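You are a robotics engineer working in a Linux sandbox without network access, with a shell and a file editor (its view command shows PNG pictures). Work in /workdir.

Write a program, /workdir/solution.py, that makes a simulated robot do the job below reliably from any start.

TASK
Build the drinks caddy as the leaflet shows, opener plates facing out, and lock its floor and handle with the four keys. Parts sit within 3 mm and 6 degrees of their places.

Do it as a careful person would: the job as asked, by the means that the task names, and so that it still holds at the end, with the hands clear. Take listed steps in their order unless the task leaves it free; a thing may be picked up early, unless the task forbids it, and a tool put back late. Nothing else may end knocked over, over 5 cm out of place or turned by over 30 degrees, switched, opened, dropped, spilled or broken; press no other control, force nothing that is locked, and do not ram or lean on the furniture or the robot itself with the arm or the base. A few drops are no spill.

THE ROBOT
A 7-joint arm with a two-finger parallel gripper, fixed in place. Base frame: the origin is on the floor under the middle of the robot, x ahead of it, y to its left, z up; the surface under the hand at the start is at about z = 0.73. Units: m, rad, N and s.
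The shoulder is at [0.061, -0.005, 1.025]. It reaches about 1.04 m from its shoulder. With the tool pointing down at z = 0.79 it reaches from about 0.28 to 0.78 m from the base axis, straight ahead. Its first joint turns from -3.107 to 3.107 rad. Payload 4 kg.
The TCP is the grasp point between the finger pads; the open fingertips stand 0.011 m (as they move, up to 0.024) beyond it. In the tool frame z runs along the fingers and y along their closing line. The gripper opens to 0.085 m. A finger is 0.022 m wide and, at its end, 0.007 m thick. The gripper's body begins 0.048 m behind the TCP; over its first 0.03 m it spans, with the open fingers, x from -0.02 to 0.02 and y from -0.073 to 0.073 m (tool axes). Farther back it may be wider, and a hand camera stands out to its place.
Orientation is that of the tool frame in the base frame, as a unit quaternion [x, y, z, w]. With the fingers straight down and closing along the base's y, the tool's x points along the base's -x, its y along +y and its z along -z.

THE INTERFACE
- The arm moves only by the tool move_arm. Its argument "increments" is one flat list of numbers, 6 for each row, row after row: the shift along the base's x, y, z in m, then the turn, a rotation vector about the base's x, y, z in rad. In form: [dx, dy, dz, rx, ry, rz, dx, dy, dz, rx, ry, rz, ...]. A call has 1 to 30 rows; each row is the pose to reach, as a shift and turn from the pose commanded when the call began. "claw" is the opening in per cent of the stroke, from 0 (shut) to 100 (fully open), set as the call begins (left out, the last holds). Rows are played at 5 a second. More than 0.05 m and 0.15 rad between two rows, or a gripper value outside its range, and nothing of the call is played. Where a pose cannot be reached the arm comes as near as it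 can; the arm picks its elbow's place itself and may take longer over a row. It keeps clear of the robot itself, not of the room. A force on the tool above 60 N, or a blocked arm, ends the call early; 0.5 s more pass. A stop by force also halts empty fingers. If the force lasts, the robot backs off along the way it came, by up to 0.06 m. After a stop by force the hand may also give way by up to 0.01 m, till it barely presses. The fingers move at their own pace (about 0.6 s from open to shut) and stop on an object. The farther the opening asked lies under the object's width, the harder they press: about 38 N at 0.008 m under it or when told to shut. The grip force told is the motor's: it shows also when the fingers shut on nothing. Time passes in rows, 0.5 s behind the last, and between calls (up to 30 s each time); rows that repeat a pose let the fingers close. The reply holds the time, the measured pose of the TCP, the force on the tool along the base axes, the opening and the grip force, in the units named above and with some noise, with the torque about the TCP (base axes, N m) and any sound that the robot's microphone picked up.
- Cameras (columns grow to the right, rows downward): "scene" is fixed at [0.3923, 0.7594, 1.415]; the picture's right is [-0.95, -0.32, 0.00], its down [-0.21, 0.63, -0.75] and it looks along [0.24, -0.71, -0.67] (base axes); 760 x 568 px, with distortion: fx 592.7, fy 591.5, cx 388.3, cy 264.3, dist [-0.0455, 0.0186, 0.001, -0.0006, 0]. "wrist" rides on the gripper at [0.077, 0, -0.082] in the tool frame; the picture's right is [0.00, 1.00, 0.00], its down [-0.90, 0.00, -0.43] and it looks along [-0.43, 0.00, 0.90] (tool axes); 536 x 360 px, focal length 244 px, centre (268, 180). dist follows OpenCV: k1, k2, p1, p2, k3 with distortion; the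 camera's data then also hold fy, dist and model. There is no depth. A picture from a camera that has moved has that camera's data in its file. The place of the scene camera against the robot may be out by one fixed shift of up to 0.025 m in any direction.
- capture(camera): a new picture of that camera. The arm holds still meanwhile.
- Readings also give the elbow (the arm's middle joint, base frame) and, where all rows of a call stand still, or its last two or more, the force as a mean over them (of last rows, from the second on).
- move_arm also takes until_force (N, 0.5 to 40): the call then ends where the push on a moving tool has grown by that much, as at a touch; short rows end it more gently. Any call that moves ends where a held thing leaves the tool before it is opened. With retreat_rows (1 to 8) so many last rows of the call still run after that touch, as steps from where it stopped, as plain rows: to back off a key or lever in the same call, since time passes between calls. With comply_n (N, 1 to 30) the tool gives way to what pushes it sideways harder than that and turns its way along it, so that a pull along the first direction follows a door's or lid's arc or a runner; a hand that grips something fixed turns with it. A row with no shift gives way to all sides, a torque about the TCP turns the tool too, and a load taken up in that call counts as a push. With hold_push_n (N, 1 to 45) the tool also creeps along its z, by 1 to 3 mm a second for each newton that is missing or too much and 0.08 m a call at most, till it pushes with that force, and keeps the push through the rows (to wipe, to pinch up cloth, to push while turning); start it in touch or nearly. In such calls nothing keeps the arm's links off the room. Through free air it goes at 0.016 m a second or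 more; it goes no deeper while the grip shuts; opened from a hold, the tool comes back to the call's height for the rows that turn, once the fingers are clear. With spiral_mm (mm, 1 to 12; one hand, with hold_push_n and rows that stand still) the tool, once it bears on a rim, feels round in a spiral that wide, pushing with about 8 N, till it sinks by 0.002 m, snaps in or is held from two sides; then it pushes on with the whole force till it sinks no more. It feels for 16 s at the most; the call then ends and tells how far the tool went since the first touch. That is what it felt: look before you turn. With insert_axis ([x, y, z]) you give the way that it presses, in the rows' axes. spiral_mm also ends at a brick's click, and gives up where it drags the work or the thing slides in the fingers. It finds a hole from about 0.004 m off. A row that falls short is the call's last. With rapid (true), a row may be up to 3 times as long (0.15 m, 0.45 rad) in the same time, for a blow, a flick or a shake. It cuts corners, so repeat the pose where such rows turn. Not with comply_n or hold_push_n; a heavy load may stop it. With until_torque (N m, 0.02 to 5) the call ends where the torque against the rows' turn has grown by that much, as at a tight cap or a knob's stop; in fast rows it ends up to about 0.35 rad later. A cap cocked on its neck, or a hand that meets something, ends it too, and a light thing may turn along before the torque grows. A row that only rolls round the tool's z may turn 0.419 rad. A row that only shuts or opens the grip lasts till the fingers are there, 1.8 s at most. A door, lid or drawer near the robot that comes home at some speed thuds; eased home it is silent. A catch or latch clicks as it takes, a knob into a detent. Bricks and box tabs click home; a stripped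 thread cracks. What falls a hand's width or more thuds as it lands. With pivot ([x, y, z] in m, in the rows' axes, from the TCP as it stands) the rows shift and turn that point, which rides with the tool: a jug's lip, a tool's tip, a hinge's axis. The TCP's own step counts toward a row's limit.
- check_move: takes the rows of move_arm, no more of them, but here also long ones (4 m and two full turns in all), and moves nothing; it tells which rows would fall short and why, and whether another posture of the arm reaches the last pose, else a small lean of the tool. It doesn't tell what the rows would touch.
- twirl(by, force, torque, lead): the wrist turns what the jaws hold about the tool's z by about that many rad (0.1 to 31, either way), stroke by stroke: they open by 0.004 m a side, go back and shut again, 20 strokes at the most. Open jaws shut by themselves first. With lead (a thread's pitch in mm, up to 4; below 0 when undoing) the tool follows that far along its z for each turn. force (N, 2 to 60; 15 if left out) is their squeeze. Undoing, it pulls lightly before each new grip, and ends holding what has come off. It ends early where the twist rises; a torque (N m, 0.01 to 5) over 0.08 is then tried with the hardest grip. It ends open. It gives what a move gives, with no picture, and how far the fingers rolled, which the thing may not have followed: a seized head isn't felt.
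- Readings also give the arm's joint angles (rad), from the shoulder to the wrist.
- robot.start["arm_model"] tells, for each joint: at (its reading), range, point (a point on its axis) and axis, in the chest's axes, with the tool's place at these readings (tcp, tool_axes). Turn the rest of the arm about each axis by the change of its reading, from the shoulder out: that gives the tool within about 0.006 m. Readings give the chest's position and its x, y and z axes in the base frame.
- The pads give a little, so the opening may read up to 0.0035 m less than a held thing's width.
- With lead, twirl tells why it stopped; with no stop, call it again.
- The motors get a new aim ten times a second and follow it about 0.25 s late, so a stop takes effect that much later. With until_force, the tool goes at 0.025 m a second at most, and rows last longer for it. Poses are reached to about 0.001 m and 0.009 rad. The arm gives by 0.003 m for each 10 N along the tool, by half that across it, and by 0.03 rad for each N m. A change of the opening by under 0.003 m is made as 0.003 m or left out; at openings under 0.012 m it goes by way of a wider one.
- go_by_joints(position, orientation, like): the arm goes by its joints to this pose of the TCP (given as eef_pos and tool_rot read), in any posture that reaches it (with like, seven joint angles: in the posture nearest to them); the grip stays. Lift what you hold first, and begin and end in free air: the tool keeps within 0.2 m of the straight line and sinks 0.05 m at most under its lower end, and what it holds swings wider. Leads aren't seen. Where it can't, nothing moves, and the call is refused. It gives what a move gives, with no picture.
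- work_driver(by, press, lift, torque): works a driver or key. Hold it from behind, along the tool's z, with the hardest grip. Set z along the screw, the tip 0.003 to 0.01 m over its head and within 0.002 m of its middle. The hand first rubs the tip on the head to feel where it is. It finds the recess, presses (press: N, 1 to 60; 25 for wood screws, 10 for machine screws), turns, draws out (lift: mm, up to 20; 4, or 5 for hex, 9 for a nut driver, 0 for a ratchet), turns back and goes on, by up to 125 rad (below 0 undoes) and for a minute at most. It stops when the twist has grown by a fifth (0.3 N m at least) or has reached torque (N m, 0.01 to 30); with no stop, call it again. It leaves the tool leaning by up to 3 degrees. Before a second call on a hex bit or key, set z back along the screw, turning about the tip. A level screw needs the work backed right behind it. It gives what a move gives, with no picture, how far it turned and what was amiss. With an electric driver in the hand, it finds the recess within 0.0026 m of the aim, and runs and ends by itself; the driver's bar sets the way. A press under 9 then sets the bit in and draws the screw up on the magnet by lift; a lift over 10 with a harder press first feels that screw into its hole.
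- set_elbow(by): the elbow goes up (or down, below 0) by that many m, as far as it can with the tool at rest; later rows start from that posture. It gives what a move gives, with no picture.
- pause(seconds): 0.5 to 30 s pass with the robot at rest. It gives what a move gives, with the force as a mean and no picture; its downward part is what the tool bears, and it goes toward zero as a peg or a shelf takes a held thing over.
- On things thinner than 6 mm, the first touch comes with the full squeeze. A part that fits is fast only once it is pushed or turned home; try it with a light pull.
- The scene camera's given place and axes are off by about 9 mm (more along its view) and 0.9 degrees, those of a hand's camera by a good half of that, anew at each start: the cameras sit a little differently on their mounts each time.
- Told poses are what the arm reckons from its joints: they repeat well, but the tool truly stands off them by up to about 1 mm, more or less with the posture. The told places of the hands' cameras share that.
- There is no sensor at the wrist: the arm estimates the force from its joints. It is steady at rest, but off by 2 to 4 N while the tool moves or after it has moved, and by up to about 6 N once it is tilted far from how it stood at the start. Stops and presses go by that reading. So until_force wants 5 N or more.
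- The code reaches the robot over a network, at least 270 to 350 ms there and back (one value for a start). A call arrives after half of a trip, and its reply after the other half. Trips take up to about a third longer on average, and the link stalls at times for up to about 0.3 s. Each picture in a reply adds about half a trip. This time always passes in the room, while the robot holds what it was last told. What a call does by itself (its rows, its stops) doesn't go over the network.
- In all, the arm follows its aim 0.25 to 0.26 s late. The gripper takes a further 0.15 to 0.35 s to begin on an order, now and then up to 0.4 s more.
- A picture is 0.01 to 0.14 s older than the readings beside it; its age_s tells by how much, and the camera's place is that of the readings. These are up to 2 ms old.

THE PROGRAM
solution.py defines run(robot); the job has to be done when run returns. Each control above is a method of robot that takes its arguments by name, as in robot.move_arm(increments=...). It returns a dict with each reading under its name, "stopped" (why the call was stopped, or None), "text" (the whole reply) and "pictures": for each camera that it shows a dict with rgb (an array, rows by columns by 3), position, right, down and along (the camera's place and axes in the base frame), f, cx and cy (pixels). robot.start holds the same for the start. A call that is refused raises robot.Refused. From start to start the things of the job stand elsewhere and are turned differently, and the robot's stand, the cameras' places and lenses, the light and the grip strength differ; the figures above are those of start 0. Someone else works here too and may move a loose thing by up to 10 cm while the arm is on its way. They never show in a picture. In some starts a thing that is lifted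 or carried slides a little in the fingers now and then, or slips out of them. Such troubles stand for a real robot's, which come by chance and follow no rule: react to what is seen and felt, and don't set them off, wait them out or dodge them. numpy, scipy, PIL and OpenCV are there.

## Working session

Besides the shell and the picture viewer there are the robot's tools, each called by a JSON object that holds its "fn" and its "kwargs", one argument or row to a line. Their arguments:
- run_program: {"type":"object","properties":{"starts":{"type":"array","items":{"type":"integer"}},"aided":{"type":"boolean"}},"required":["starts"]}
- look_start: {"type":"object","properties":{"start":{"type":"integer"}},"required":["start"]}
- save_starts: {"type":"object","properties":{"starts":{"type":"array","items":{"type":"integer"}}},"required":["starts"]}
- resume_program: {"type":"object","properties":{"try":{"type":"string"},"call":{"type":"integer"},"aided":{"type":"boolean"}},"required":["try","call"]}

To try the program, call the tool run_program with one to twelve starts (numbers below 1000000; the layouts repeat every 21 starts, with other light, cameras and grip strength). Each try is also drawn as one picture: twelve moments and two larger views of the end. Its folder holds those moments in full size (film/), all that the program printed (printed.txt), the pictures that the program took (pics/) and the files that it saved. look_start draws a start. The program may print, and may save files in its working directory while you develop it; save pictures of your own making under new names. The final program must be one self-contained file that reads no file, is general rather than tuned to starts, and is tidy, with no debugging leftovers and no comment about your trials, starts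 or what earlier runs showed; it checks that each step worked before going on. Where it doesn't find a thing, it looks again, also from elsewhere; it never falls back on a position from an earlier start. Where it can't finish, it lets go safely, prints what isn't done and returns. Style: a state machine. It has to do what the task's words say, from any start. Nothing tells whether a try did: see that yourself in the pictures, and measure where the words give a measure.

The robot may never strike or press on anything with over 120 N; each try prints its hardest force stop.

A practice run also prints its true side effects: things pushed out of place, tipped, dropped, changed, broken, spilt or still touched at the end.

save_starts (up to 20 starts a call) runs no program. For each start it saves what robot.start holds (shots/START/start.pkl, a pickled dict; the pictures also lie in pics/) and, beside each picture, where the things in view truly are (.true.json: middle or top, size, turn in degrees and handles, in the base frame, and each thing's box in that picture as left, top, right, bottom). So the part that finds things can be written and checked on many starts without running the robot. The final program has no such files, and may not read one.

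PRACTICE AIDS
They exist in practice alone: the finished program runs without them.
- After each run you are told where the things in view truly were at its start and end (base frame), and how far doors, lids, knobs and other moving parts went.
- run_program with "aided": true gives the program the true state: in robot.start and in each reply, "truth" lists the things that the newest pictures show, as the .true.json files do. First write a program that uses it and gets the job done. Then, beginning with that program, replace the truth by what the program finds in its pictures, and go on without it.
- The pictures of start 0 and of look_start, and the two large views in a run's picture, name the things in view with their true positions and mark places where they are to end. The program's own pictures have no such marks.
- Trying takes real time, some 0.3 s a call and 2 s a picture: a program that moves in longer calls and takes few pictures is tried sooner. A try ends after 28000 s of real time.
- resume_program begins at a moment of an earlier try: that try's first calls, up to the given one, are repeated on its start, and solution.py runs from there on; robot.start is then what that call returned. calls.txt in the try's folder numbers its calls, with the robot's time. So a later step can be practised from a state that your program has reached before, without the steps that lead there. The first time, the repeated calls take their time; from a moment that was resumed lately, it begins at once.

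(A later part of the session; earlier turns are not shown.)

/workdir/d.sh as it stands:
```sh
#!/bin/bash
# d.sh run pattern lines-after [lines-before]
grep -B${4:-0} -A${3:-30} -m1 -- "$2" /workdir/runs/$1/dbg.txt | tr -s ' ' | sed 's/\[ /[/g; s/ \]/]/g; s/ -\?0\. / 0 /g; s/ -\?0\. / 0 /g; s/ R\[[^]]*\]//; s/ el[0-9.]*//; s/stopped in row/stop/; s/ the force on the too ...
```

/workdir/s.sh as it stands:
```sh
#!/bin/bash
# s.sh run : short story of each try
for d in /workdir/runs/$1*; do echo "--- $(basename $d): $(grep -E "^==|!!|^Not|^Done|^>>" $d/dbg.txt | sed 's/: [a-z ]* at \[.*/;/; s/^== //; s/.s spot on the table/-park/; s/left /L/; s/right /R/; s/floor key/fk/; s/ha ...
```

{"fn": "run_program", "kwargs": {
  "starts": [117,118,119,120,121,122,123,124,126,127],
  "aided": true
}}

```text
start 117: the program ran to its end; ended at 912 s after 452 calls; force stops 0; side effects: caddy key3 is still touched; picture: runs/022_start117/film.png
truly, at the start (base frame, m): caddy floor middle [0.613, 0.12, 0.742], turned -90.0 degrees; caddy end middle [0.62, 0.322, 0.844], turned 95.0 degrees; caddy side middle [0.615, 0.378, 0.774], turned -85.0 degrees; cross divider middle [0.61, 0.43, 0.762], turned -85.0 degrees; caddy end middle [0.573, -0.065, 0.844], turned -126.0 degrees; caddy side middle [0.541, -0.111, 0.774], turned -126.0 degrees; short divider middle [0.51, -0.153, 0.762], turned -126.0 degrees; caddy handle middle [0.747, 0.114, 0.739], turned -91.0 degrees; tusk key middle [0.442, 0.253, 0.751], turned -37.0 degrees; tusk key middle [0.602, 0.262, 0.751], turned 138.0 degrees; tusk key middle [0.506, 0.03, 0.751], turned 12.0 degrees; tusk key middle [0.507, 0.293, 0.751], turned 166.0 degrees; key block middle [0.468, 0.12, 0.742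], turned -90.0 degrees; end rack middle [0.615, 0.374, 0.743], turned -85.0 degrees
truly, at the end (base frame, m): caddy floor middle [0.621, 0.136, 0.742], turned -89.0 degrees; caddy end middle [0.62, 0.214, 0.836], turned 91.0 degrees; caddy side middle [0.693, 0.137, 0.79], turned 1.0 degrees; cross divider middle [0.621, 0.136, 0.802], turned -89.0 degrees; caddy end middle [0.622, 0.058, 0.836], turned -90.0 degrees; caddy side middle [0.549, 0.136, 0.79], turned 1.0 degrees; short divider middle [0.622, 0.136, 0.802], turned 1.0 degrees; caddy handle middle [0.621, 0.137, 0.911], turned -90.0 degrees; tusk key middle [0.621, 0.23, 0.919], turned 90.0 degrees; tusk key middle [0.62, 0.228, 0.753], turned 91.0 degrees; tusk key middle [0.431, 0.47, 1.017], turned 0.0 degrees; end rack middle [0.615, 0.374, 0.743], turned -85.0 degrees
>> lying tusk key [0.451, 0.151, 1.017] 0.0 36 [0.997, 1.037]

start 118: the program ran to its end; ended at 236 s after 135 calls; force stops 0; side effects: none; picture: runs/022_start118/film.png
truly, at the start (base frame, m): caddy floor middle [0.574, 0.062, 0.742], turned -95.0 degrees; caddy end middle [0.587, 0.237, 0.844], turned 97.0 degrees; caddy side middle [0.579, 0.293, 0.774], turned -83.0 degrees; cross divider middle [0.573, 0.344, 0.762], turned -83.0 degrees; caddy end middle [0.661, -0.186, 0.844], turned -103.0 degrees; caddy side middle [0.648, -0.24, 0.774], turned -103.0 degrees; short divider middle [0.637, -0.291, 0.762], turned -103.0 degrees; caddy handle middle [0.703, 0.032, 0.739], turned -87.0 degrees; tusk key middle [0.455, -0.136, 0.751], turned 150.0 degrees; tusk key middle [0.547, -0.114, 0.751], turned 33.0 degrees; tusk key middle [0.386, 0.195, 0.751], turned -123.0 degrees; tusk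 key middle [0.425, 0.262, 0.751], turned 34.0 degrees; end rack middle [0.58, 0.289, 0.743], turned -83.0 degrees; key block middle [0.418, 0.07, 0.742], turned -90.0 degrees
truly, at the end (base frame, m): caddy floor middle [0.576, 0.06, 0.742], turned -96.0 degrees; caddy end middle [0.583, 0.136, 0.836], turned 84.0 degrees; caddy side middle [0.579, 0.293, 0.774], turned -83.0 degrees; cross divider middle [0.573, 0.344, 0.762], turned -83.0 degrees; caddy end middle [0.568, -0.019, 0.836], turned -96.0 degrees; caddy side middle [0.648, -0.24, 0.774], turned -103.0 degrees; short divider middle [0.637, -0.291, 0.762], turned -103.0 degrees; caddy handle middle [0.687, -0.031, 0.739], turned -93.0 degrees; tusk key middle [0.455, -0.136, 0.751], turned 150.0 degrees; tusk key middle [0.545, -0.13, 0.751], turned 31.0 degrees; tusk key middle [0.386, 0.195, 0.751], turned -123.0 degrees; tusk key middle [0.486, 0.263, 0.736], turned -26.0 degrees; end rack middle [0.58, 0.289, 0.743], turned -83.0 degrees
>> lying tusk key [0.486, 0.263, 0.736] -26.0 90 [0.73, 0.741]

start 119: the program ran to its end; ended at 176 s after 101 calls; force stops 0; side effects: none; picture: runs/022_start119/film.png
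truly, at the start (base frame, m): caddy floor middle [0.545, 0.233, 0.742], turned 85.0 degrees; caddy end middle [0.571, 0.423, 0.844], turned 105.0 degrees; caddy side middle [0.556, 0.477, 0.774], turned -75.0 degrees; cross divider middle [0.543, 0.528, 0.762], turned -75.0 degrees; caddy end middle [0.549, -0.092, 0.844], turned -94.0 degrees; caddy side middle [0.546, -0.148, 0.774], turned -94.0 degrees; short divider middle [0.542, -0.2, 0.762], turned -94.0 degrees; caddy handle middle [0.675, 0.085, 0.739], turned -93.0 degrees; tusk key middle [0.423, 0.503, 0.751], turned -101.0 degrees; tusk key middle [0.361, 0.16, 0.751], turned 21.0 degrees; tusk key middle [0.42, -0.126, 0.751], turned -112.0 degrees; tusk key middle [0.405, 0.455, 0.751], turned -73.0 degrees; key block middle [0.418, 0.17, 0.742], turned -90.0 degrees
truly, at the end (base frame, m): caddy floor middle [0.548, 0.23, 0.742], turned 85.0 degrees; caddy end middle [0.554, 0.307, 0.836], turned 85.0 degrees; caddy side middle [0.556, 0.477, 0.774], turned -75.0 degrees; cross divider middle [0.543, 0.528, 0.762], turned -75.0 degrees; caddy end middle [0.542, 0.151, 0.836], turned -95.0 degrees; caddy side middle [0.546, -0.148, 0.774], turned -94.0 degrees; short divider middle [0.542, -0.2, 0.762], turned -94.0 degrees; caddy handle middle [0.675, 0.085, 0.739], turned -93.0 degrees; tusk key middle [0.423, 0.503, 0.751], turned -101.0 degrees; tusk key middle [0.361, 0.16, 0.751], turned 21.0 degrees; tusk key middle [0.434, -0.032, 0.736], turned 116.0 degrees; tusk key middle [0.405, 0.455, 0.751], turned -73.0 degrees; end rack middle [0.557, 0.474, 0.743], turned -75.0 degrees; key block middle [0.418, 0.17, 0.742], turned -90.0 degrees
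>> lying tusk key [0.434, -0.032, 0.736] 116.0 90 [0.73, 0.741]

start 120: the program did not end by itself; ended at 29191 s after 14824 calls; force stops 0; side effects: caddy key0 is still touched; picture: runs/022_start120/film.png
truly, at the start (base frame, m): caddy floor middle [0.56, 0.316, 0.742], turned -89.0 degrees; caddy end middle [0.512, 0.513, 0.844], turned 110.0 degrees; caddy side middle [0.494, 0.566, 0.774], turned -70.0 degrees; cross divider middle [0.476, 0.615, 0.762], turned -70.0 degrees; caddy end middle [0.557, 0.039, 0.844], turned -112.0 degrees; caddy side middle [0.536, -0.013, 0.774], turned -112.0 degrees; short divider middle [0.517, -0.061, 0.762], turned -112.0 degrees; caddy handle middle [0.691, 0.248, 0.739], turned -86.0 degrees; tusk key middle [0.428, 0.105, 0.751], turned 58.0 degrees; tusk key middle [0.579, 0.131, 0.751], turned -110.0 degrees; tusk key middle [0.538, 0.172, 0.751], turned -162.0 degrees; tusk key middle [0.399, 0.384, 0.751], turned -63.0 degrees; key block middle [0.418, 0.27, 0.742], turned -90.0 degrees; end rack middle [0.495, 0.562, 0.743], turned -70.0 degrees
truly, at the end (base frame, m): caddy floor middle [0.545, 0.283, 0.742], turned -92.0 degrees; caddy end middle [0.547, 0.359, 0.836], turned 88.0 degrees; caddy side middle [0.494, 0.566, 0.774], turned -70.0 degrees; cross divider middle [0.476, 0.615, 0.762], turned -70.0 degrees; caddy end middle [0.542, 0.205, 0.836], turned -92.0 degrees; caddy side middle [0.536, -0.013, 0.774], turned -112.0 degrees; short divider middle [0.517, -0.061, 0.762], turned -112.0 degrees; caddy handle middle [0.691, 0.248, 0.739], turned -86.0 degrees; tusk key middle [0.44, -0.077, 0.751], turned -101.0 degrees; tusk key middle [0.459, 0.079,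 0.751], turned 145.0 degrees; board rack middle [0.538, -0.009, 0.743], turned -112.0 degrees; polishing cloth middle [0.53, -0.33, 0.751], its own corners [[0.442, -0.296, 0.739], [0.489, -0.339, 0.732], [0.492, -0.383, 0.755], [0.653, -0.243, 0.731]], 28% lying open; key block middle [0.418, 0.27, 0.742], turned -90.0 degrees

start 121: the program ran to its end; ended at 756 s after 379 calls; force stops 0; side effects: none; picture: runs/022_start121/film.png
truly, at the start (base frame, m): caddy floor middle [0.52, 0.049, 0.742], turned -91.0 degrees; caddy end middle [0.591, 0.328, 0.844], turned 85.0 degrees; caddy side middle [0.596, 0.384, 0.774], turned -95.0 degrees; cross divider middle [0.601, 0.436, 0.762], turned -95.0 degrees; caddy end middle [0.576, -0.167, 0.844], turned -111.0 degrees; caddy side middle [0.556, -0.219, 0.774], turned -111.0 degrees; short divider middle [0.537, -0.268, 0.762], turned -111.0 degrees; caddy handle middle [0.637, 0.152, 0.739], turned 87.0 degrees; tusk key middle [0.413, 0.238, 0.751], turned 57.0 degrees; tusk key middle [0.452, -0.14, 0.751], turned -149.0 degrees; tusk key middle [0.397, -0.222, 0.751], turned 28.0 degrees; tusk key middle [0.413, -0.096, 0.751], turned -128.0 degrees; board rack middle [0.557, -0.216, 0.743], turned -111.0 degrees; polishing cloth middle [0.48, -0.53, 0.751], its own corners [[0.393, -0.496, 0.739], [0.439, -0.539, 0.732], [0.442, -0.583, 0.755], [0.603, -0.443, 0.731]], 28% lying open; oil bottle middle [0.658, -0.48, 0.767], turned -90.0 degrees
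truly, at the end (base frame, m): caddy floor middle [0.523, 0.045, 0.742], turned -93.0 degrees; caddy end middle [0.528, 0.123, 0.836], turned 87.0 degrees; caddy side middle [0.451, 0.051, 0.79], turned -3.0 degrees; cross divider middle [0.524, 0.047, 0.802], turned -93.0 degrees; caddy end middle [0.519, -0.032, 0.836], turned -93.0 degrees; caddy side middle [0.595, 0.043, 0.79], turned -3.0 degrees; short divider middle [0.523, 0.047, 0.802], turned -3.0 degrees; caddy handle middle [0.523, 0.045, 0.911], turned -93.0 degrees; tusk key middle [0.529, 0.138, 0.753], turned 87.0 degrees; tusk key middle [0.518, -0.047, 0.919], turned -93.0 degrees; tusk key middle [0.529, 0.138, 0.919], turned 87.0 degrees; key block middle [0.368, 0.07, 0.742], turned -90.0 degrees; caddy leaflet middle [0.793, -0.022, 0.863], turned -96.0 degrees; board rack middle [0.557, -0.216, 0.743], turned -111.0 degrees
Done: the caddy is built and locked.

start 122: the program ran to its end; ended at 928 s after 446 calls; force stops 0; side effects: none; picture: runs/022_start122/film.png
truly, at the start (base frame, m): caddy floor middle [0.675, 0.098, 0.742], turned -86.0 degrees; caddy end middle [0.647, 0.326, 0.844], turned 89.0 degrees; caddy side middle [0.649, 0.382, 0.774], turned -91.0 degrees; cross divider middle [0.65, 0.434, 0.762], turned -91.0 degrees; caddy end middle [0.588, -0.107, 0.844], turned -79.0 degrees; caddy side middle [0.599, -0.162, 0.774], turned -79.0 degrees; short divider middle [0.608, -0.213, 0.762], turned -79.0 degrees; caddy handle middle [0.825, 0.166, 0.739], turned -91.0 degrees; tusk key middle [0.523, 0.279, 0.751], turned -172.0 degrees; tusk key middle [0.682, -0.05, 0.751], turned -90.0 degrees; tusk key middle [0.624, 0.257, 0.751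], turned 10.0 degrees; tusk key middle [0.483, 0.182, 0.751], turned 18.0 degrees; key block middle [0.518, 0.12, 0.742], turned -90.0 degrees; end rack middle [0.648, 0.378, 0.743], turned -91.0 degrees; board rack middle [0.598, -0.158, 0.743], turned -79.0 degrees
truly, at the end (base frame, m): caddy floor middle [0.66, 0.095, 0.742], turned -87.0 degrees; caddy end middle [0.657, 0.173, 0.836], turned 93.0 degrees; caddy side middle [0.588, 0.093, 0.79], turned -177.0 degrees; cross divider middle [0.66, 0.096, 0.802], turned 93.0 degrees; caddy end middle [0.664, 0.018, 0.836], turned -87.0 degrees; caddy side middle [0.732, 0.1, 0.79], turned 3.0 degrees; short divider middle [0.66, 0.096, 0.802], turned 3.0 degrees; caddy handle middle [0.66, 0.095, 0.911], turned -87.0 degrees; tusk key middle [0.655, 0.187, 0.919], turned -87.0 degrees; tusk key middle [0.665, 0.002, 0.753], turned 93.0 degrees; tusk key middle [0.665, 0.002, 0.919], turned -87.0 degrees; key block middle [0.518, 0.12, 0.742], turned -90.0 degrees; board rack middle [0.598, -0.158, 0.743], turned -79.0 degrees; caddy leaflet middle [0.966, 0.038, 0.863], turned -89.0 degrees; end rack middle [0.648, 0.378, 0.743], turned -91.0 degrees
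>> moved caddy floor 97
Done: the caddy is built and locked.

start 123: the program ran to its end; ended at 725 s after 352 calls; force stops 0; side effects: none; picture: runs/022_start123/film.png
truly, at the start (base frame, m): caddy floor middle [0.513, 0.27, 0.742], turned -90.0 degrees; caddy end middle [0.421, 0.506, 0.844], turned 66.0 degrees; caddy side middle [0.443, 0.557, 0.774], turned -114.0 degrees; cross divider middle [0.464, 0.605, 0.762], turned -114.0 degrees; caddy end middle [0.59, 0.073, 0.844], turned -102.0 degrees; caddy side middle [0.578, 0.018, 0.774], turned -102.0 degrees; short divider middle [0.567, -0.032, 0.762], turned -102.0 degrees; caddy handle middle [0.677, 0.397, 0.739], turned -96.0 degrees; tusk key middle [0.358, 0.424, 0.751], turned 10.0 degrees; tusk key middle [0.409, 0.265, 0.751], turned -10.0 degrees; tusk key middle [0.608, 0.426, 0.751], turned -156.0 degrees; tusk key middle [0.372, -0.014, 0.751], turned 70.0 degrees; key block middle [0.368, 0.27, 0.742], turned -90.0 degrees; end rack middle [0.441, 0.554, 0.743], turned -114.0 degrees
truly, at the end (base frame, m): caddy floor middle [0.513, 0.267, 0.742], turned -91.0 degrees; caddy end middle [0.514, 0.346, 0.836], turned 89.0 degrees; caddy side middle [0.441, 0.27, 0.79], turned -1.0 degrees; cross divider middle [0.513, 0.269, 0.802], turned -91.0 degrees; caddy end middle [0.511, 0.19, 0.836], turned -91.0 degrees; caddy side middle [0.585, 0.268, 0.79], turned -1.0 degrees; short divider middle [0.513, 0.269, 0.802], turned -1.0 degrees; caddy handle middle [0.512, 0.269, 0.911], turned -91.0 degrees; tusk key middle [0.515, 0.36, 0.753], turned 89.0 degrees; tusk key middle [0.409, 0.265, 0.751], turned -10.0 degrees; tusk key middle [0.536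, 0.413, 0.736], turned 112.0 degrees; end rack middle [0.441, 0.553, 0.743], turned -114.0 degrees; key block middle [0.368, 0.27, 0.742], turned -90.0 degrees
>> lying tusk key [0.536, 0.413, 0.736] 112.0 90 [0.73, 0.741]

start 124: the program ran to its end; ended at 938 s after 460 calls; force stops 0; side effects: none; picture: runs/022_start124/film.png
truly, at the start (base frame, m): caddy floor middle [0.522, 0.128, 0.742], turned -91.0 degrees; caddy end middle [0.45, 0.31, 0.844], turned 77.0 degrees; caddy side middle [0.463, 0.364, 0.774], turned -103.0 degrees; cross divider middle [0.475, 0.415, 0.762], turned -103.0 degrees; caddy end middle [0.601, -0.133, 0.844], turned -85.0 degrees; caddy side middle [0.606, -0.189, 0.774], turned -85.0 degrees; short divider middle [0.611, -0.24, 0.762], turned -85.0 degrees; caddy handle middle [0.648, 0.037, 0.739], turned 92.0 degrees; tusk key middle [0.572, 0.276, 0.751], turned 129.0 degrees; tusk key middle [0.476, -0.152, 0.751], turned 13.0 degrees; tusk key middle [0.56, -0.067, 0.751], turned -13.0 degrees; tusk key middle [0.482, -0.056, 0.751], turned 53.0 degrees; board rack middle [0.606, -0.185, 0.743], turned -85.0 degrees; key block middle [0.368, 0.12, 0.742], turned -90.0 degrees; oil bottle middle [0.658, -0.43, 0.767], turned -90.0 degrees; polishing cloth middle [0.48, -0.48, 0.751], its own corners [[0.393, -0.446, 0.739], [0.439, -0.489, 0.732], [0.442, -0.533, 0.755], [0.603, -0.393, 0.731]], 28% lying open
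truly, at the end (base frame, m): caddy floor middle [0.521, 0.125, 0.742], turned -92.0 degrees; caddy end middle [0.524, 0.203, 0.836], turned 88.0 degrees; caddy side middle [0.593, 0.123, 0.79], turned -2.0 degrees; cross divider middle [0.522, 0.126, 0.802], turned -92.0 degrees; caddy end middle [0.518, 0.047, 0.836], turned -93.0 degrees; caddy side middle [0.45, 0.129, 0.79], turned -2.0 degrees; short divider middle [0.522, 0.126, 0.802], turned -2.0 degrees; caddy handle middle [0.521, 0.124, 0.911], turned 87.0 degrees; tusk key middle [0.525, 0.217, 0.919], turned 88.0 degrees; tusk key middle [0.526, 0.218, 0.753], turned 88.0 degrees; tusk key middle [0.516, 0.032, 0.919], turned 87.0 degrees; key block middle [0.368, 0.12, 0.742], turned -90.0 degrees; end rack middle [0.462, 0.36, 0.743], turned -103.0 degrees; caddy leaflet middle [0.802, 0.208, 0.863], turned -84.0 degrees; board rack middle [0.606, -0.185, 0.743], turned -85.0 degrees
Done: the caddy is built and locked.

start 126: the program ran to its end; ended at 621 s after 326 calls; force stops 0; side effects: caddy short is still touched; picture: runs/022_start126/film.png
truly, at the start (base frame, m): caddy floor middle [0.659, 0.154, 0.742], turned -105.0 degrees; caddy end middle [0.59, 0.358, 0.844], turned 53.0 degrees; caddy side middle [0.623, 0.402, 0.774], turned -127.0 degrees; cross divider middle [0.655, 0.444, 0.762], turned -127.0 degrees; caddy end middle [0.674, -0.133, 0.844], turned -115.0 degrees; caddy side middle [0.65, -0.184, 0.774], turned -115.0 degrees; short divider middle [0.628, -0.231, 0.762], turned -115.0 degrees; caddy handle middle [0.804, 0.083, 0.739], turned 84.0 degrees; tusk key middle [0.539, -0.084, 0.751], turned 93.0 degrees; tusk key middle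 [0.518, -0.002, 0.751], turned 122.0 degrees; tusk key middle [0.727, -0.038, 0.751], turned -85.0 degrees; tusk key middle [0.614, -0.018, 0.751], turned 36.0 degrees; key block middle [0.518, 0.12, 0.742], turned -90.0 degrees; end rack middle [0.621, 0.399, 0.743], turned -127.0 degrees
truly, at the end (base frame, m): caddy floor middle [0.651, 0.15, 0.742], turned -92.0 degrees; caddy end middle [0.653, 0.228, 0.836], turned 88.0 degrees; caddy side middle [0.723, 0.147, 0.79], turned -2.0 degrees; cross divider middle [0.651, 0.149, 0.802], turned -92.0 degrees; caddy end middle [0.649, 0.072, 0.836], turned -92.0 degrees; caddy side middle [0.579, 0.151, 0.79], turned -2.0 degrees; short divider middle [0.582, 0.286, 0.999], turned -90.0 degrees; caddy handle middle [0.517, -0.19, 0.739], turned 115.0 degrees; tusk key middle [0.539, -0.084, 0.751], turned 93.0 degrees; tusk key middle [0.727, -0.038, 0.751], turned -85.0 degrees; tusk key middle [0.654, 0.243, 0.753], turned 88.0 degrees; end rack middle [0.621, 0.399, 0.743], turned -127.0 degrees; key block middle [0.518, 0.12, 0.742], turned -90.0 degrees; caddy leaflet middle [0.966, 0.191, 0.863], turned -92.0 degrees
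get[:3, :3]).as_quat().tolist(),
        ^^^^^^^^^^^^^^^^^^^^^^^^^^^^^^^^^^^^^^^^^^^^^^^^^^^^^^^^^^^^^^^^^^^^^^^^^^^^^^^^^^^^^^^^^^^^^^^^^^^^^
        like=[float(bearing), 0.6, 0.0, 1.3, 0.0, 1.1, float(twist)]))
        ^^^^^^^^^^^^^^^^^^^^^^^^^^^^^^^^^^^^^^^^^^^^^^^^^^^^^^^^^^^^^
  File "solution.py", line 1678, in f
    r=getattr(s.r,n)(**k); NCALL[0]+=1
           ~~~~~~~~~~~~^^
Refused: it found no way there; nothing moved

start 127: the program ran to its end; ended at 755 s after 370 calls; force stops 0; side effects: none; picture: runs/022_start127/film.png
truly, at the start (base frame, m): caddy floor middle [0.56, 0.07, 0.742], turned -102.0 degrees; caddy end middle [0.49, 0.378, 0.844], turned 89.0 degrees; caddy side middle [0.491, 0.434, 0.774], turned -91.0 degrees; cross divider middle [0.492, 0.486, 0.762], turned -91.0 degrees; caddy end middle [0.614, -0.124, 0.844], turned -93.0 degrees; caddy side middle [0.611, -0.18, 0.774], turned -93.0 degrees; short divider middle [0.608, -0.232, 0.762], turned -93.0 degrees; caddy handle middle [0.643, 0.368, 0.739], turned -80.0 degrees; tusk key middle [0.44, 0.31, 0.751], turned 69.0 degrees; tusk key middle [0.374, 0.329, 0.751], turned 132.0 degrees; tusk key middle [0.424, 0.031, 0.751], turned 42.0 degrees; tusk key middle [0.349, -0.051, 0.751], turned 25.0 degrees; key block middle [0.368, 0.12, 0.742], turned -90.0 degrees; end rack middle [0.491, 0.43, 0.743], turned -91.0 degrees; caddy leaflet middle [0.813, 0.158, 0.863], turned -89.0 degrees
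truly, at the end (base frame, m): caddy floor middle [0.563, 0.067, 0.742], turned -103.0 degrees; caddy end middle [0.581, 0.143, 0.836], turned 77.0 degrees; caddy side middle [0.494, 0.085, 0.79], turned -13.0 degrees; cross divider middle [0.565, 0.069, 0.802], turned -103.0 degrees; caddy end middle [0.546, -0.008, 0.836], turned -103.0 degrees; caddy side middle [0.634, 0.052, 0.79], turned -13.0 degrees; short divider middle [0.564, 0.068, 0.802], turned -13.0 degrees; caddy handle middle [0.564, 0.068, 0.911], turned -103.0 degrees; tusk key middle [0.585, 0.158, 0.753], turned 77.0 degrees; tusk key middle [0.543, -0.022, 0.919], turned 77.0 degrees; tusk key middle [0.585, 0.158, 0.919], turned 77.0 degrees; key block middle [0.368, 0.12, 0.742], turned -90.0 degrees; caddy leaflet middle [0.813, 0.158, 0.863], turned -89.0 degrees; board rack middle [0.611, -0.176, 0.743], turned -93.0 degrees
Done: the caddy is built and locked.
```

```bash
cd /workdir; ./s.sh 022 900; ls -la runs/022_start120 | head; du -sh runs; df -h . | tail -1
```

```text
--- 022_start117: handle-park;  2 key-park; floor's site; Lend; Rend; Lfk; Rfk; far side; near side; cross; short; h1; handle; Lhk; !! retry Lhk does not go in Rhk;  4 !! retry Rhk does not go in !! retry key keeps sliding in fingers !! reseat : arm did not get to its pose (None) >> lying tusk key [0.451, 0.151, 1.017] 0.0 36 [0.997, 1.037] 
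--- 022_start118: key-park; Lend; Rend; handle-park; Lfk; !! carry : arm did not get to its pose (stopped in row 6: held thing Lthe tool; commanded pose is now measured one) >> lying tusk key [0.486, 0.263, 0.736] -26.0 90 [0.73, 0.741] 
--- 022_start119: Lend; Rend; Lfk; !! carry : arm did not get to its pose (stopped in row 6: held thing Lthe tool; commanded pose is now measured one) >> lying tusk key [0.434, -0.032, 0.736] 116.0 90 [0.73, 0.741] 
--- 022_start120:  2 key-park; floor's site; Lend; Rend;  989 key-park; 
--- 022_start121: handle-park; key-park; Lend; Rend; Lfk; Rfk; far side; near side; cross; short; h1; handle; Lhk; Rhk; !! retry Rhk does not go in Done: caddy is built and locked. 
--- 022_start122: handle-park;  2 key-park; floor's site; !! approach : floor is not where it was >> moved caddy floor 97 floor's site; Lend; Rend; Lfk; Rfk; far side; near side; cross; short; h1; handle; Lhk; key-park; Rhk; Done: caddy is built and locked. 
--- 022_start123: key-park; Lend; Rend; Lfk; Rfk; far side; near side; cross; short; h1; handle; hm; Lhk; !! carry : arm did not get to its pose (stopped in row 5: held thing Lthe tool; commanded pose is now measured one) >> lying tusk key [0.536, 0.413, 0.736] 112.0 90 [0.73, 0.741] 
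--- 022_start124: handle-park; key-park; Lend; key-park; !! lift : arm did not get to its pose (stopped in row 3: held thing Lthe tool; commanded pose is now measured one) key-park; Rend; Lfk; Rfk; far side; near side; cross; short; h1; handle; Lhk; !! retry Lhk does not go in Rhk;  5 !! retry Rhk does not go in Done: caddy is built and locked. 
--- 022_start126: handle-park; !! lift : arm did not get to its pose (stopped in row 3: held thing Lthe tool; commanded pose is now measured one) handle-park; key-park; floor's site; Lend; Rend; Lfk; Rfk; far side; near side; cross; short; !! align : floor is not where it was !! reseat : short does not meet table 
--- 022_start127: Lend; Rend; Lfk; Rfk; far side; !! retry far side does not go in !! retry side keeps sliding in fingers near side; cross; short; h1; handle; Lhk; Rhk; Done: caddy is built and locked. 
total 4372
drwxr-xr-x  4 agent agent    4096 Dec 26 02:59 .
drwxr-xr-x 93 agent agent    4096 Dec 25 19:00 ..
-rw-r--r--  1 agent agent  349935 Jan  1  1970 calls.txt
-rw-r--r--  1 agent agent 2434055 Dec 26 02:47 dbg.txt
drwxr-xr-x  2 agent agent    4096 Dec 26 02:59 film
-rw-r--r--  1 agent agent 1307391 Jan  1  1970 film.png
drwxr-xr-x  2 agent agent  270336 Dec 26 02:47 pics
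-rw-r--r--  1 agent agent       0 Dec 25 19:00 printed.txt
-rw-r--r--  1 agent agent   82394 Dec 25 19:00 solution.py
3.0G	runs
/dev/vda        252G  4.5G   77G   6% /
```

```bash
cd /workdir; rm -rf runs/022_start120/pics; grep "^==" runs/022_start120/dbg.txt | sed -n '1,12p' | cut -c1-150; echo; ./d.sh 022_start117 "retry the right handle key" 42 22 | cut -c1-200
```

```text
== key's spot on the table: key at [0.579, 0.131, 0.73] merit 0.9 grip [ 7.38  0.   46.71] z [-0.31 -0.   -0.95]
== key's spot on the table: key at [0.538, 0.172, 0.73] merit 2.3 grip [-12.66   0.    51.25] z [ 0.53 -0.   -0.85]
== floor's site: floor at [0.559, 0.316, 0.73] merit 8.5 grip [-98.     0.    29.13] z [ 0. -0. -1.]
== left end: end at [0.512, 0.513, 0.738] merit 6.8 grip [  0.     4.24 189.03] z [-0.   -0.17 -0.98]
== right end: end at [0.557, 0.039, 0.738] merit 8.8 grip [ -0.    0.  189.4] z [ 0. -0. -1.]
== key's spot on the table: key at [0.428, 0.105, 0.73] merit 6.1 grip [-0.   0.  55.5] z [ 0. -0. -1.]
== key's spot on the table: key at [0.44, -0.082, 0.73] merit 8.4 grip [ 0.    0.   47.88] z [ 0. -0. -1.]
== key's spot on the table: key at [0.439, -0.081, 0.73] merit 8.4 grip [ 0.    0.   47.88] z [ 0. -0. -1.]
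== key's spot on the table: key at [0.439, -0.082, 0.73] merit 8.4 grip [ 0.    0.   47.88] z [ 0. -0. -1.]
== key's spot on the table: key at [0.439, -0.082, 0.73] merit 8.4 grip [ 0.    0.   47.88] z [ 0. -0. -1.]
== key's spot on the table: key at [0.439, -0.083, 0.73] merit 8.4 grip [ 0.    0.   47.88] z [ 0. -0. -1.]
== key's spot on the table: key at [0.439, -0.083, 0.73] merit 8.4 grip [ 0.    0.   47.88] z [ 0. -0. -1.]

[394] 815s m5 [17.7 -39.4 0 2.1 7.2 -35.9] -> [0.6202, 0.0186, 1.0249] F[-0.3, 2.3, 0.1] w28.0 
[395] picture 92
slid? 0.3 0.9 [-2.6 0.0 -0.3 -0.0 0.2 -0.]
refit_hold key x1 score 0.9 n68 off [-2.6 0.0 -0.3 -0.0 0.2 -0.]
[396] 817s m2 [0.1 -2.6 -40.3 0.2 0.0 0.0] -> [0.6203, 0.0159, 0.9852] F[-0.3, -1.0, -0.7] w28.0 
align
[397] picture 93
truth floor [0.621, 0.136, 0.742] -89.0 t0: end[78, 0, 0]/0/t0 end[-78, 0, 0]/179/t0 handle[3, 0, 172]/-180/t0 key[96, 0, 168]/-1/t0 key[-108, 2, 207]/179/t0
slid? 0.9 0.9 [-1.1 0.1 0.8 -0.0 0.2 -0.0]
refit_hold key x1 score 0.9 n68 off [-0.0 0.1 -0.0 -0.0 0 -0.0]
refit floor x11 score 0.9 n530 off [-0.3 -0.1 1.2 0.0 -0.0 -0.0]
[398] 819s m1 [0.0 13.6 -12.1 0.0 0.0 -0.1] -> [0.6206, 0.0295, 0.9732] F[-0.3, -0.5, 0.5] w28.0 
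[399] 820s m1 [0.1 0.0 -0.1 0 0 -0.] -> [0.6204, 0.0294, 0.9732] F[-0.3, -0.6, 0.2] w28.0 
[400] picture 94
truth floor [0.621, 0.136, 0.742] -89.0 t0: end[78, 0, 0]/0/t0 end[-78, 0, 0]/179/t0 handle[3, 0, 172]/-180/t0 key[96, 0, 168]/-1/t0 key[-95, 2, 195]/179/t0
slid? 0.9 0.9 [-0.5 -0.0 0.3 0 0.1 -0.]
refit_hold key x1 score 0.9 n68 off [-0.0 -0.0 0 0 0 -0.]
refit floor x11 score 0.9 n578 off [-0.4 -0.0 0.5 0.0 -0.0 0.1]
[401] 822s m1 [0.4 -0.5 -0.1 0 0 -0.] -> [0.6209, 0.0286, 0.973] F[-0.3, -0.4, 0.4] w28.0 
insert
[402] 824s m15 [-0. 0 -29. 0 0 -0.] u15 -> [0.6208, 0.0285, 0.9679] F[0.3, -1.2, 1.5] w28.0 stop 10: force
gone [4.8] of 22.5
!! retry the right handle key does not go in
[403] 826s m1 [0.1 0.3 4.9 -0.2 0.0 -0.1] -> [0.6215, 0.0291, 0.9724] F[0.1, -0.5, 0.4] w28.0 
[404] 827s m1 [-0.1 -0.0 0.1 0.1 0.0 0.1] -> [0.621, 0.029, 0.9727] F[0.0, -0.5, 0.3] w28.0 
align
[405] picture 95
truth floor [0.621, 0.136, 0.742] -89.0 t0: end[78, 0, 0]/0/t0 end[-78, 0, 0]/179/t0 handle[3, 0, 172]/-180/t0 key[96, 0, 168]/-1/t0 key[-95, 2, 194]/179/t0
slid? 0.9 0.9 [-0.3 0.0 0.1 -0.0 0.0 -0.]
refit_hold key x1 score 0.9 n67 off [-0.0 0.0 -0.0 -0.0 0 -0.]
refit floor x11 score 0.9 n579 off [-0.0 -0.0 0.5 0.0 -0.0 0.0]
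[406] 828s m1 [0.3 0.0 -0.0 0 0 0.] -> [0.6209, 0.0292, 0.9726] F[0.1, -0.4, 0.4] w28.0 
insert
[407] 835s m30 [0.0 -1.9 -6.1 0 0 0.] u15 -> [0.6203, 0.0281, 0.9679] F[-1.2, 0.1, 3.0] w28.0 
[408] 840s m22 [0.2 1.6 -9.2 -0.0 -0.0 -0.0] u15 -> [0.6218, 0.0289, 0.9677] F[-2.1, -0.7, 16.1] w28.0 
!! retry the right handle key does not go in
[409] 841s m1 [-0.6 0.1 5.0 -0.1 0.4 -0.0] -> [0.6219, 0.0291, 0.9678] F[0.6, 0.4, 10.0] w28.0 
[410] 842s m1 [-0.2 -0.0 1.4 0.0 0.0 -0.] -> [0.6217, 0.0292, 0.9678] F[1.1, 0.3, 6.9] w28.0 
align
[411] picture 96
truth floor [0.621, 0.136, 0.742] -89.0 t0: end[78, 0, 0]/0/t0 end[-78, 0, 0]/179/t0 handle[3, 0, 172]/-180/t0 key[95, -1, 169]/-1/t0 key[-95, 1, 190]/179/t0
slid? 0.9 0.9 [0.4 0 -0.3 -0.0 -0.0 0.]
refit_hold key x1 score 0.9 n67 off [-0.0 0 -0.0 -0.0 0 0.]
refit floor x11 score 0.9 n551 off [-0.0 0.0 0.5 0.0 -0.0 0.0]
[412] 844s m1 [-0.3 1.1 1.5 0 0 -0.] -> [0.621, 0.0296, 0.9678] F[1.5, -0.2, 6.0] w28.0 
[413] picture 97
truth floor [0.621, 0.136, 0.742] -89.0 t0: end[78, 0, 0]/0/t0 end[-78, 0, 0]/179/t0 handle[3, 0, 172]/-180/t0 key[96, -1, 168]/-1/t0 key[-95, 2, 190]/179/t0
slid? 0.9 0.9 [0.5 -0.0 -0.3 0 -0.1 0.]
refit_hold key x1 score 0.9 n67 off [-0.0 0 0 0 0 -0.]
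refit floor x11 score 0.9 n552 off [0.0 -0.1 0.4 0 -0.0 -0.1]
[414] 846s m1 [0. 0.2 1.5 0 0 -0.] -> [0.6202, 0.0302, 0.968] F[0.4, -0.2, 3.1] w28.0 
[415] picture 98
truth floor [0.621, 0.136, 0.742] -89.0 t0: end[78, 0, 0]/0/t0 end[-78, 0, 0]/179/t0 handle[3, 0, 172]/-180/t0 key[96, -1, 168]/-1/t0 key[-95, 3, 190]/179/t0
slid? 0.9 0.9 [0.5 -0.0 -0.3 0.0 -0.1 0.]
refit_hold key x1 score 0.9 n67 off [-0. -0.0 0.0 0.0 0 0.]
refit floor x11 score 0.9 n553 off [-0.1 -0.0 0.6 0.0 0 0.0]
[416] 848s m1 [0.5 -0.0 1.4 0 0 -0.] -> [0.62, 0.0303, 0.968] F[-0.6, 0.3, 1.3] w28.0 
[417] picture 99
truth floor [0.621, 0.136, 0.742] -89.0 t0: end[78, 0, 0]/0/t0 end[-78, 0, 0]/179/t0 handle[3, 0, 172]/-180/t0 key[96, -1, 168]/-1/t0 key[-95, 3, 190]/179/t1
slid? 0.9 0.9 [0.5 -0.0 -0.3 0 -0.1 -0.]
refit_hold key x1 score 0.9 n67 off [-0.0 0 0 0 0 -0.]
refit floor x11 score 0.9 n552 off [0.2 0.0 0.6 0.0 -0.0 0.0]
insert
[418] 855s m30 [0.0 -1.9 -6.1 0 0 -0.] u15 -> [0.6211, 0.029, 0.9677] F[-1.0, 1.6, 8.9] w28.0 
[419] 860s m22 [-0.0 1.6 -9.6 -0.1 0.0 0.0] u15 -> [0.6217, 0.0303, 0.9676] F[-2.0, 0.7, 21.6] w28.0 
```

```bash
cd /workdir; ./d.sh 022_start126 "trouble in align" 24 14| cut -c1-200; ./d.sh 022_start127 "retry the far side" 8 14 | cut -c1-200
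```

```text
refit_hold short divider x1 score 0.7 n60 off [-0.0 -0.0 -0.0 -0.0 0.0 0.0]
[287] 550s m5 [-0.0 -0.0 -139.6 -0.0 0.0 0.1] -> [0.6399, 0.1844, 0.8993] F[-1.1, -1.0, -0.4] w5.9 
align
?? short divider is 7 mm off the model: [0.651, 0.152, 0.864] yaw 18.0 tilt 3
[288] picture 69
slid? 0.9 0.9 [-2.3 -0.0 8.1 0 -4.9 -0.0]
refit_hold short divider x1 score 0.9 n30 off [0. -0.0 0.0 0 0 0.1]
refit floor x8 score 0.7 n539 off [0.5 -0.9 0.8 0.0 0.0 0.1]
[289] 552s m3 [13.2 2.1 -12.0 -0.0 0.0 -19.6] -> [0.6536, 0.1859, 0.8878] F[-1.4, -0.7, -0.5] w5.9 
[290] 553s m1 [-0.6 0.2 -0.2 0 0 0.] -> [0.652, 0.1856, 0.8874] F[-0.7, -0.4, -1.4] w5.9 
?? short divider is 6 mm off the model: [0.652, 0.152, 0.852] yaw -1.0 tilt 3
[291] picture 70
slid? 0.9 0.9 [-2.5 -0.1 -0.0 -0.0 -2.4 0.0]
refit_hold short divider x1 score 0.9 n16 off [0. -0.0 0 0 0 0.0]
!! trouble in align : the floor is not where it was
recover
[292] 556s m8 [-12.6 -2.1 12.0 0.0 0.1 19.5] -> [0.64, 0.1839, 0.8995] F[0.1, -1.5, -1.4] w5.9 
[293] 558s m5 [0.1 0.0 145.1 0 -0.0 0.1] -> [0.6398, 0.1839, 1.0447] F[-0.3, -0.5, -2.8] w5.9 
[294] 562s m16 [-194.7 -33.9 -0.0 9.9 -7.0 -108.1] -> [0.4452, 0.151, 1.0443] F[0.7, -1.8, -2.0] w5.9 
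[295] 563s m1 [-0.0 -0.3 0.0 -0.0 0.0 0.0] -> [0.4454, 0.1508, 1.0444] F[0.6, -1.9, -2.0] w5.9 
?? short divider is 18 mm off the model: [0.418, 0.151, 1.003] yaw -90.0 tilt 14
[296] picture 71
[297] 567s m11 [-0.0 -320.2 0 -0.0 0.0 0.0] -> [0.4451, -0.1708, 1.0443] F[-1.1, -0.3, -2.5] w5.9 
?? short divider is 18 mm off the model: [0.418, -0.17, 1.003] yaw -90.0 tilt 13
[298] picture 72
[299] 570s m7 [180.0 0.2 0.0 0 -0.0 -0.] -> [0.6254, -0.1704, 1.0443] F[-1.0, -1.4, -1.2] w5.9 
?? short divider is 18 mm off the model: [0.598, -0.17, 1.003] yaw -90.0 tilt 13
[300] picture 73
[301] 573s m11 [-0.0 320.1 0.0 0 -0.0 0.] -> [0.6251, 0.1497, 1.044] F[0.8, -3.0, -1.0] w5.9 
?? short divider is 24 mm off the model: [0.599, 0.15, 1.0] yaw -90.0 tilt 16
[302] picture 74
[303] 577s m11 [-39.9 300.0 0.1 0.0 -0.0 -0.0] -> [0.5854, 0.4493, 1.0438] F[0.5, -3.2, -0.7] w5.9 
?? short divider is 23 mm off the model: [0.559, 0.45, 1.0] yaw -90.0 tilt 17
[304] picture 75
[305] 579s m6 [-160.0 20.2 0.1 0.0 0.0 0.0] -> [0.4244, 0.4701, 1.0453] F[0.7, -3.3, -0.9] w5.9 
[306] 580s m1 [0.2 -0.0 -0.2 0.0 0.0 0.0] -> [0.4248, 0.4703, 1.0448] F[0.9, -3.2, -0.7] w5.9 
?? short divider is 23 mm off the model: [0.399, 0.47, 1.001] yaw -90.0 tilt 17
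[307] picture 76
reseat
refit_hold side x1 score 0.8 n138 off [-0.0 0.0 0.0 -0.0 -0.0 0.]
refit floor x5 score 0.8 n570 off [-0.0 -0.0 -0.0 0 0.0 0.0]
[136] 238s m1 [-0.3 -0.0 0.1 0 0 0.] -> [0.6362, 0.0648, 0.9116] F[-0.1, -0.4, 0.0] w8.0 
insert
[137] 244s m30 [1.9 -2.6 -6.1 3.8 -0.9 -0.] u15 -> [0.6362, 0.062, 0.9054] F[-3.3, 0.3, 0.0] w8.0 
[138] 251s m30 [-2.1 -4.9 -7.8 -0.0 -0.0 0.0] u15 -> [0.6344, 0.0572, 0.8984] F[-1.5, 0.9, 0.4] w8.0 
[139] 258s m30 [-0.5 0.1 -4.2 0 -0.0 -0.0] u15 -> [0.6343, 0.0573, 0.8958] F[-1.5, -0.8, 5.9] w8.0 
[140] 262s m13 [1.4 7.4 -12.6 -3.9 1.0 -0.0] u15 -> [0.6361, 0.0625, 0.8839] F[-2.0, -4.3, 7.0] w8.0 
?? caddy end is 8 mm off the model: [0.581, 0.15, 0.836] yaw 77.0 tilt 4
?? caddy side is 27 mm off the model: [0.634, 0.052, 0.843] yaw -14.0 tilt 19
[141] picture 35
slid? 0.5 0.9 [-2.9 0.0 0.5 -0.0 18.7 -0.0]
refit_hold side x1 score 0.9 n150 off [-2.9 0.0 0.5 -0.0 18.7 -0.0]
gone [54.8 6.8] of 25.0
!! retry the far side does not go in
[142] 265s m4 [-0.1 0.6 29.3 0.0 0.0 -0.0] -> [0.6358, 0.0655, 0.9103] F[-0.3, -2.3, 0.3] w8.0 
[143] 266s m1 [-0.0 -0.2 0.4 0.1 0.0 -0.0] -> [0.6359, 0.0651, 0.9104] F[-0.3, -2.7, 0.1] w8.0 
align
?? caddy side is 27 mm off the model: [0.633, 0.055, 0.8] yaw -14.0 tilt 19
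[144] picture 36
slid? 0.9 0.9 [0.2 -0.0 -0.3 -0.0 0.5 0.0]
refit_hold side x1 score 0.9 n151 off [0.1 -0.0 0.0 -0.0 0.2 0.0]
refit floor x5 score 0.8 n606 off [1.3 -0.9 0.1 -0.0 0.0 1.0]
```

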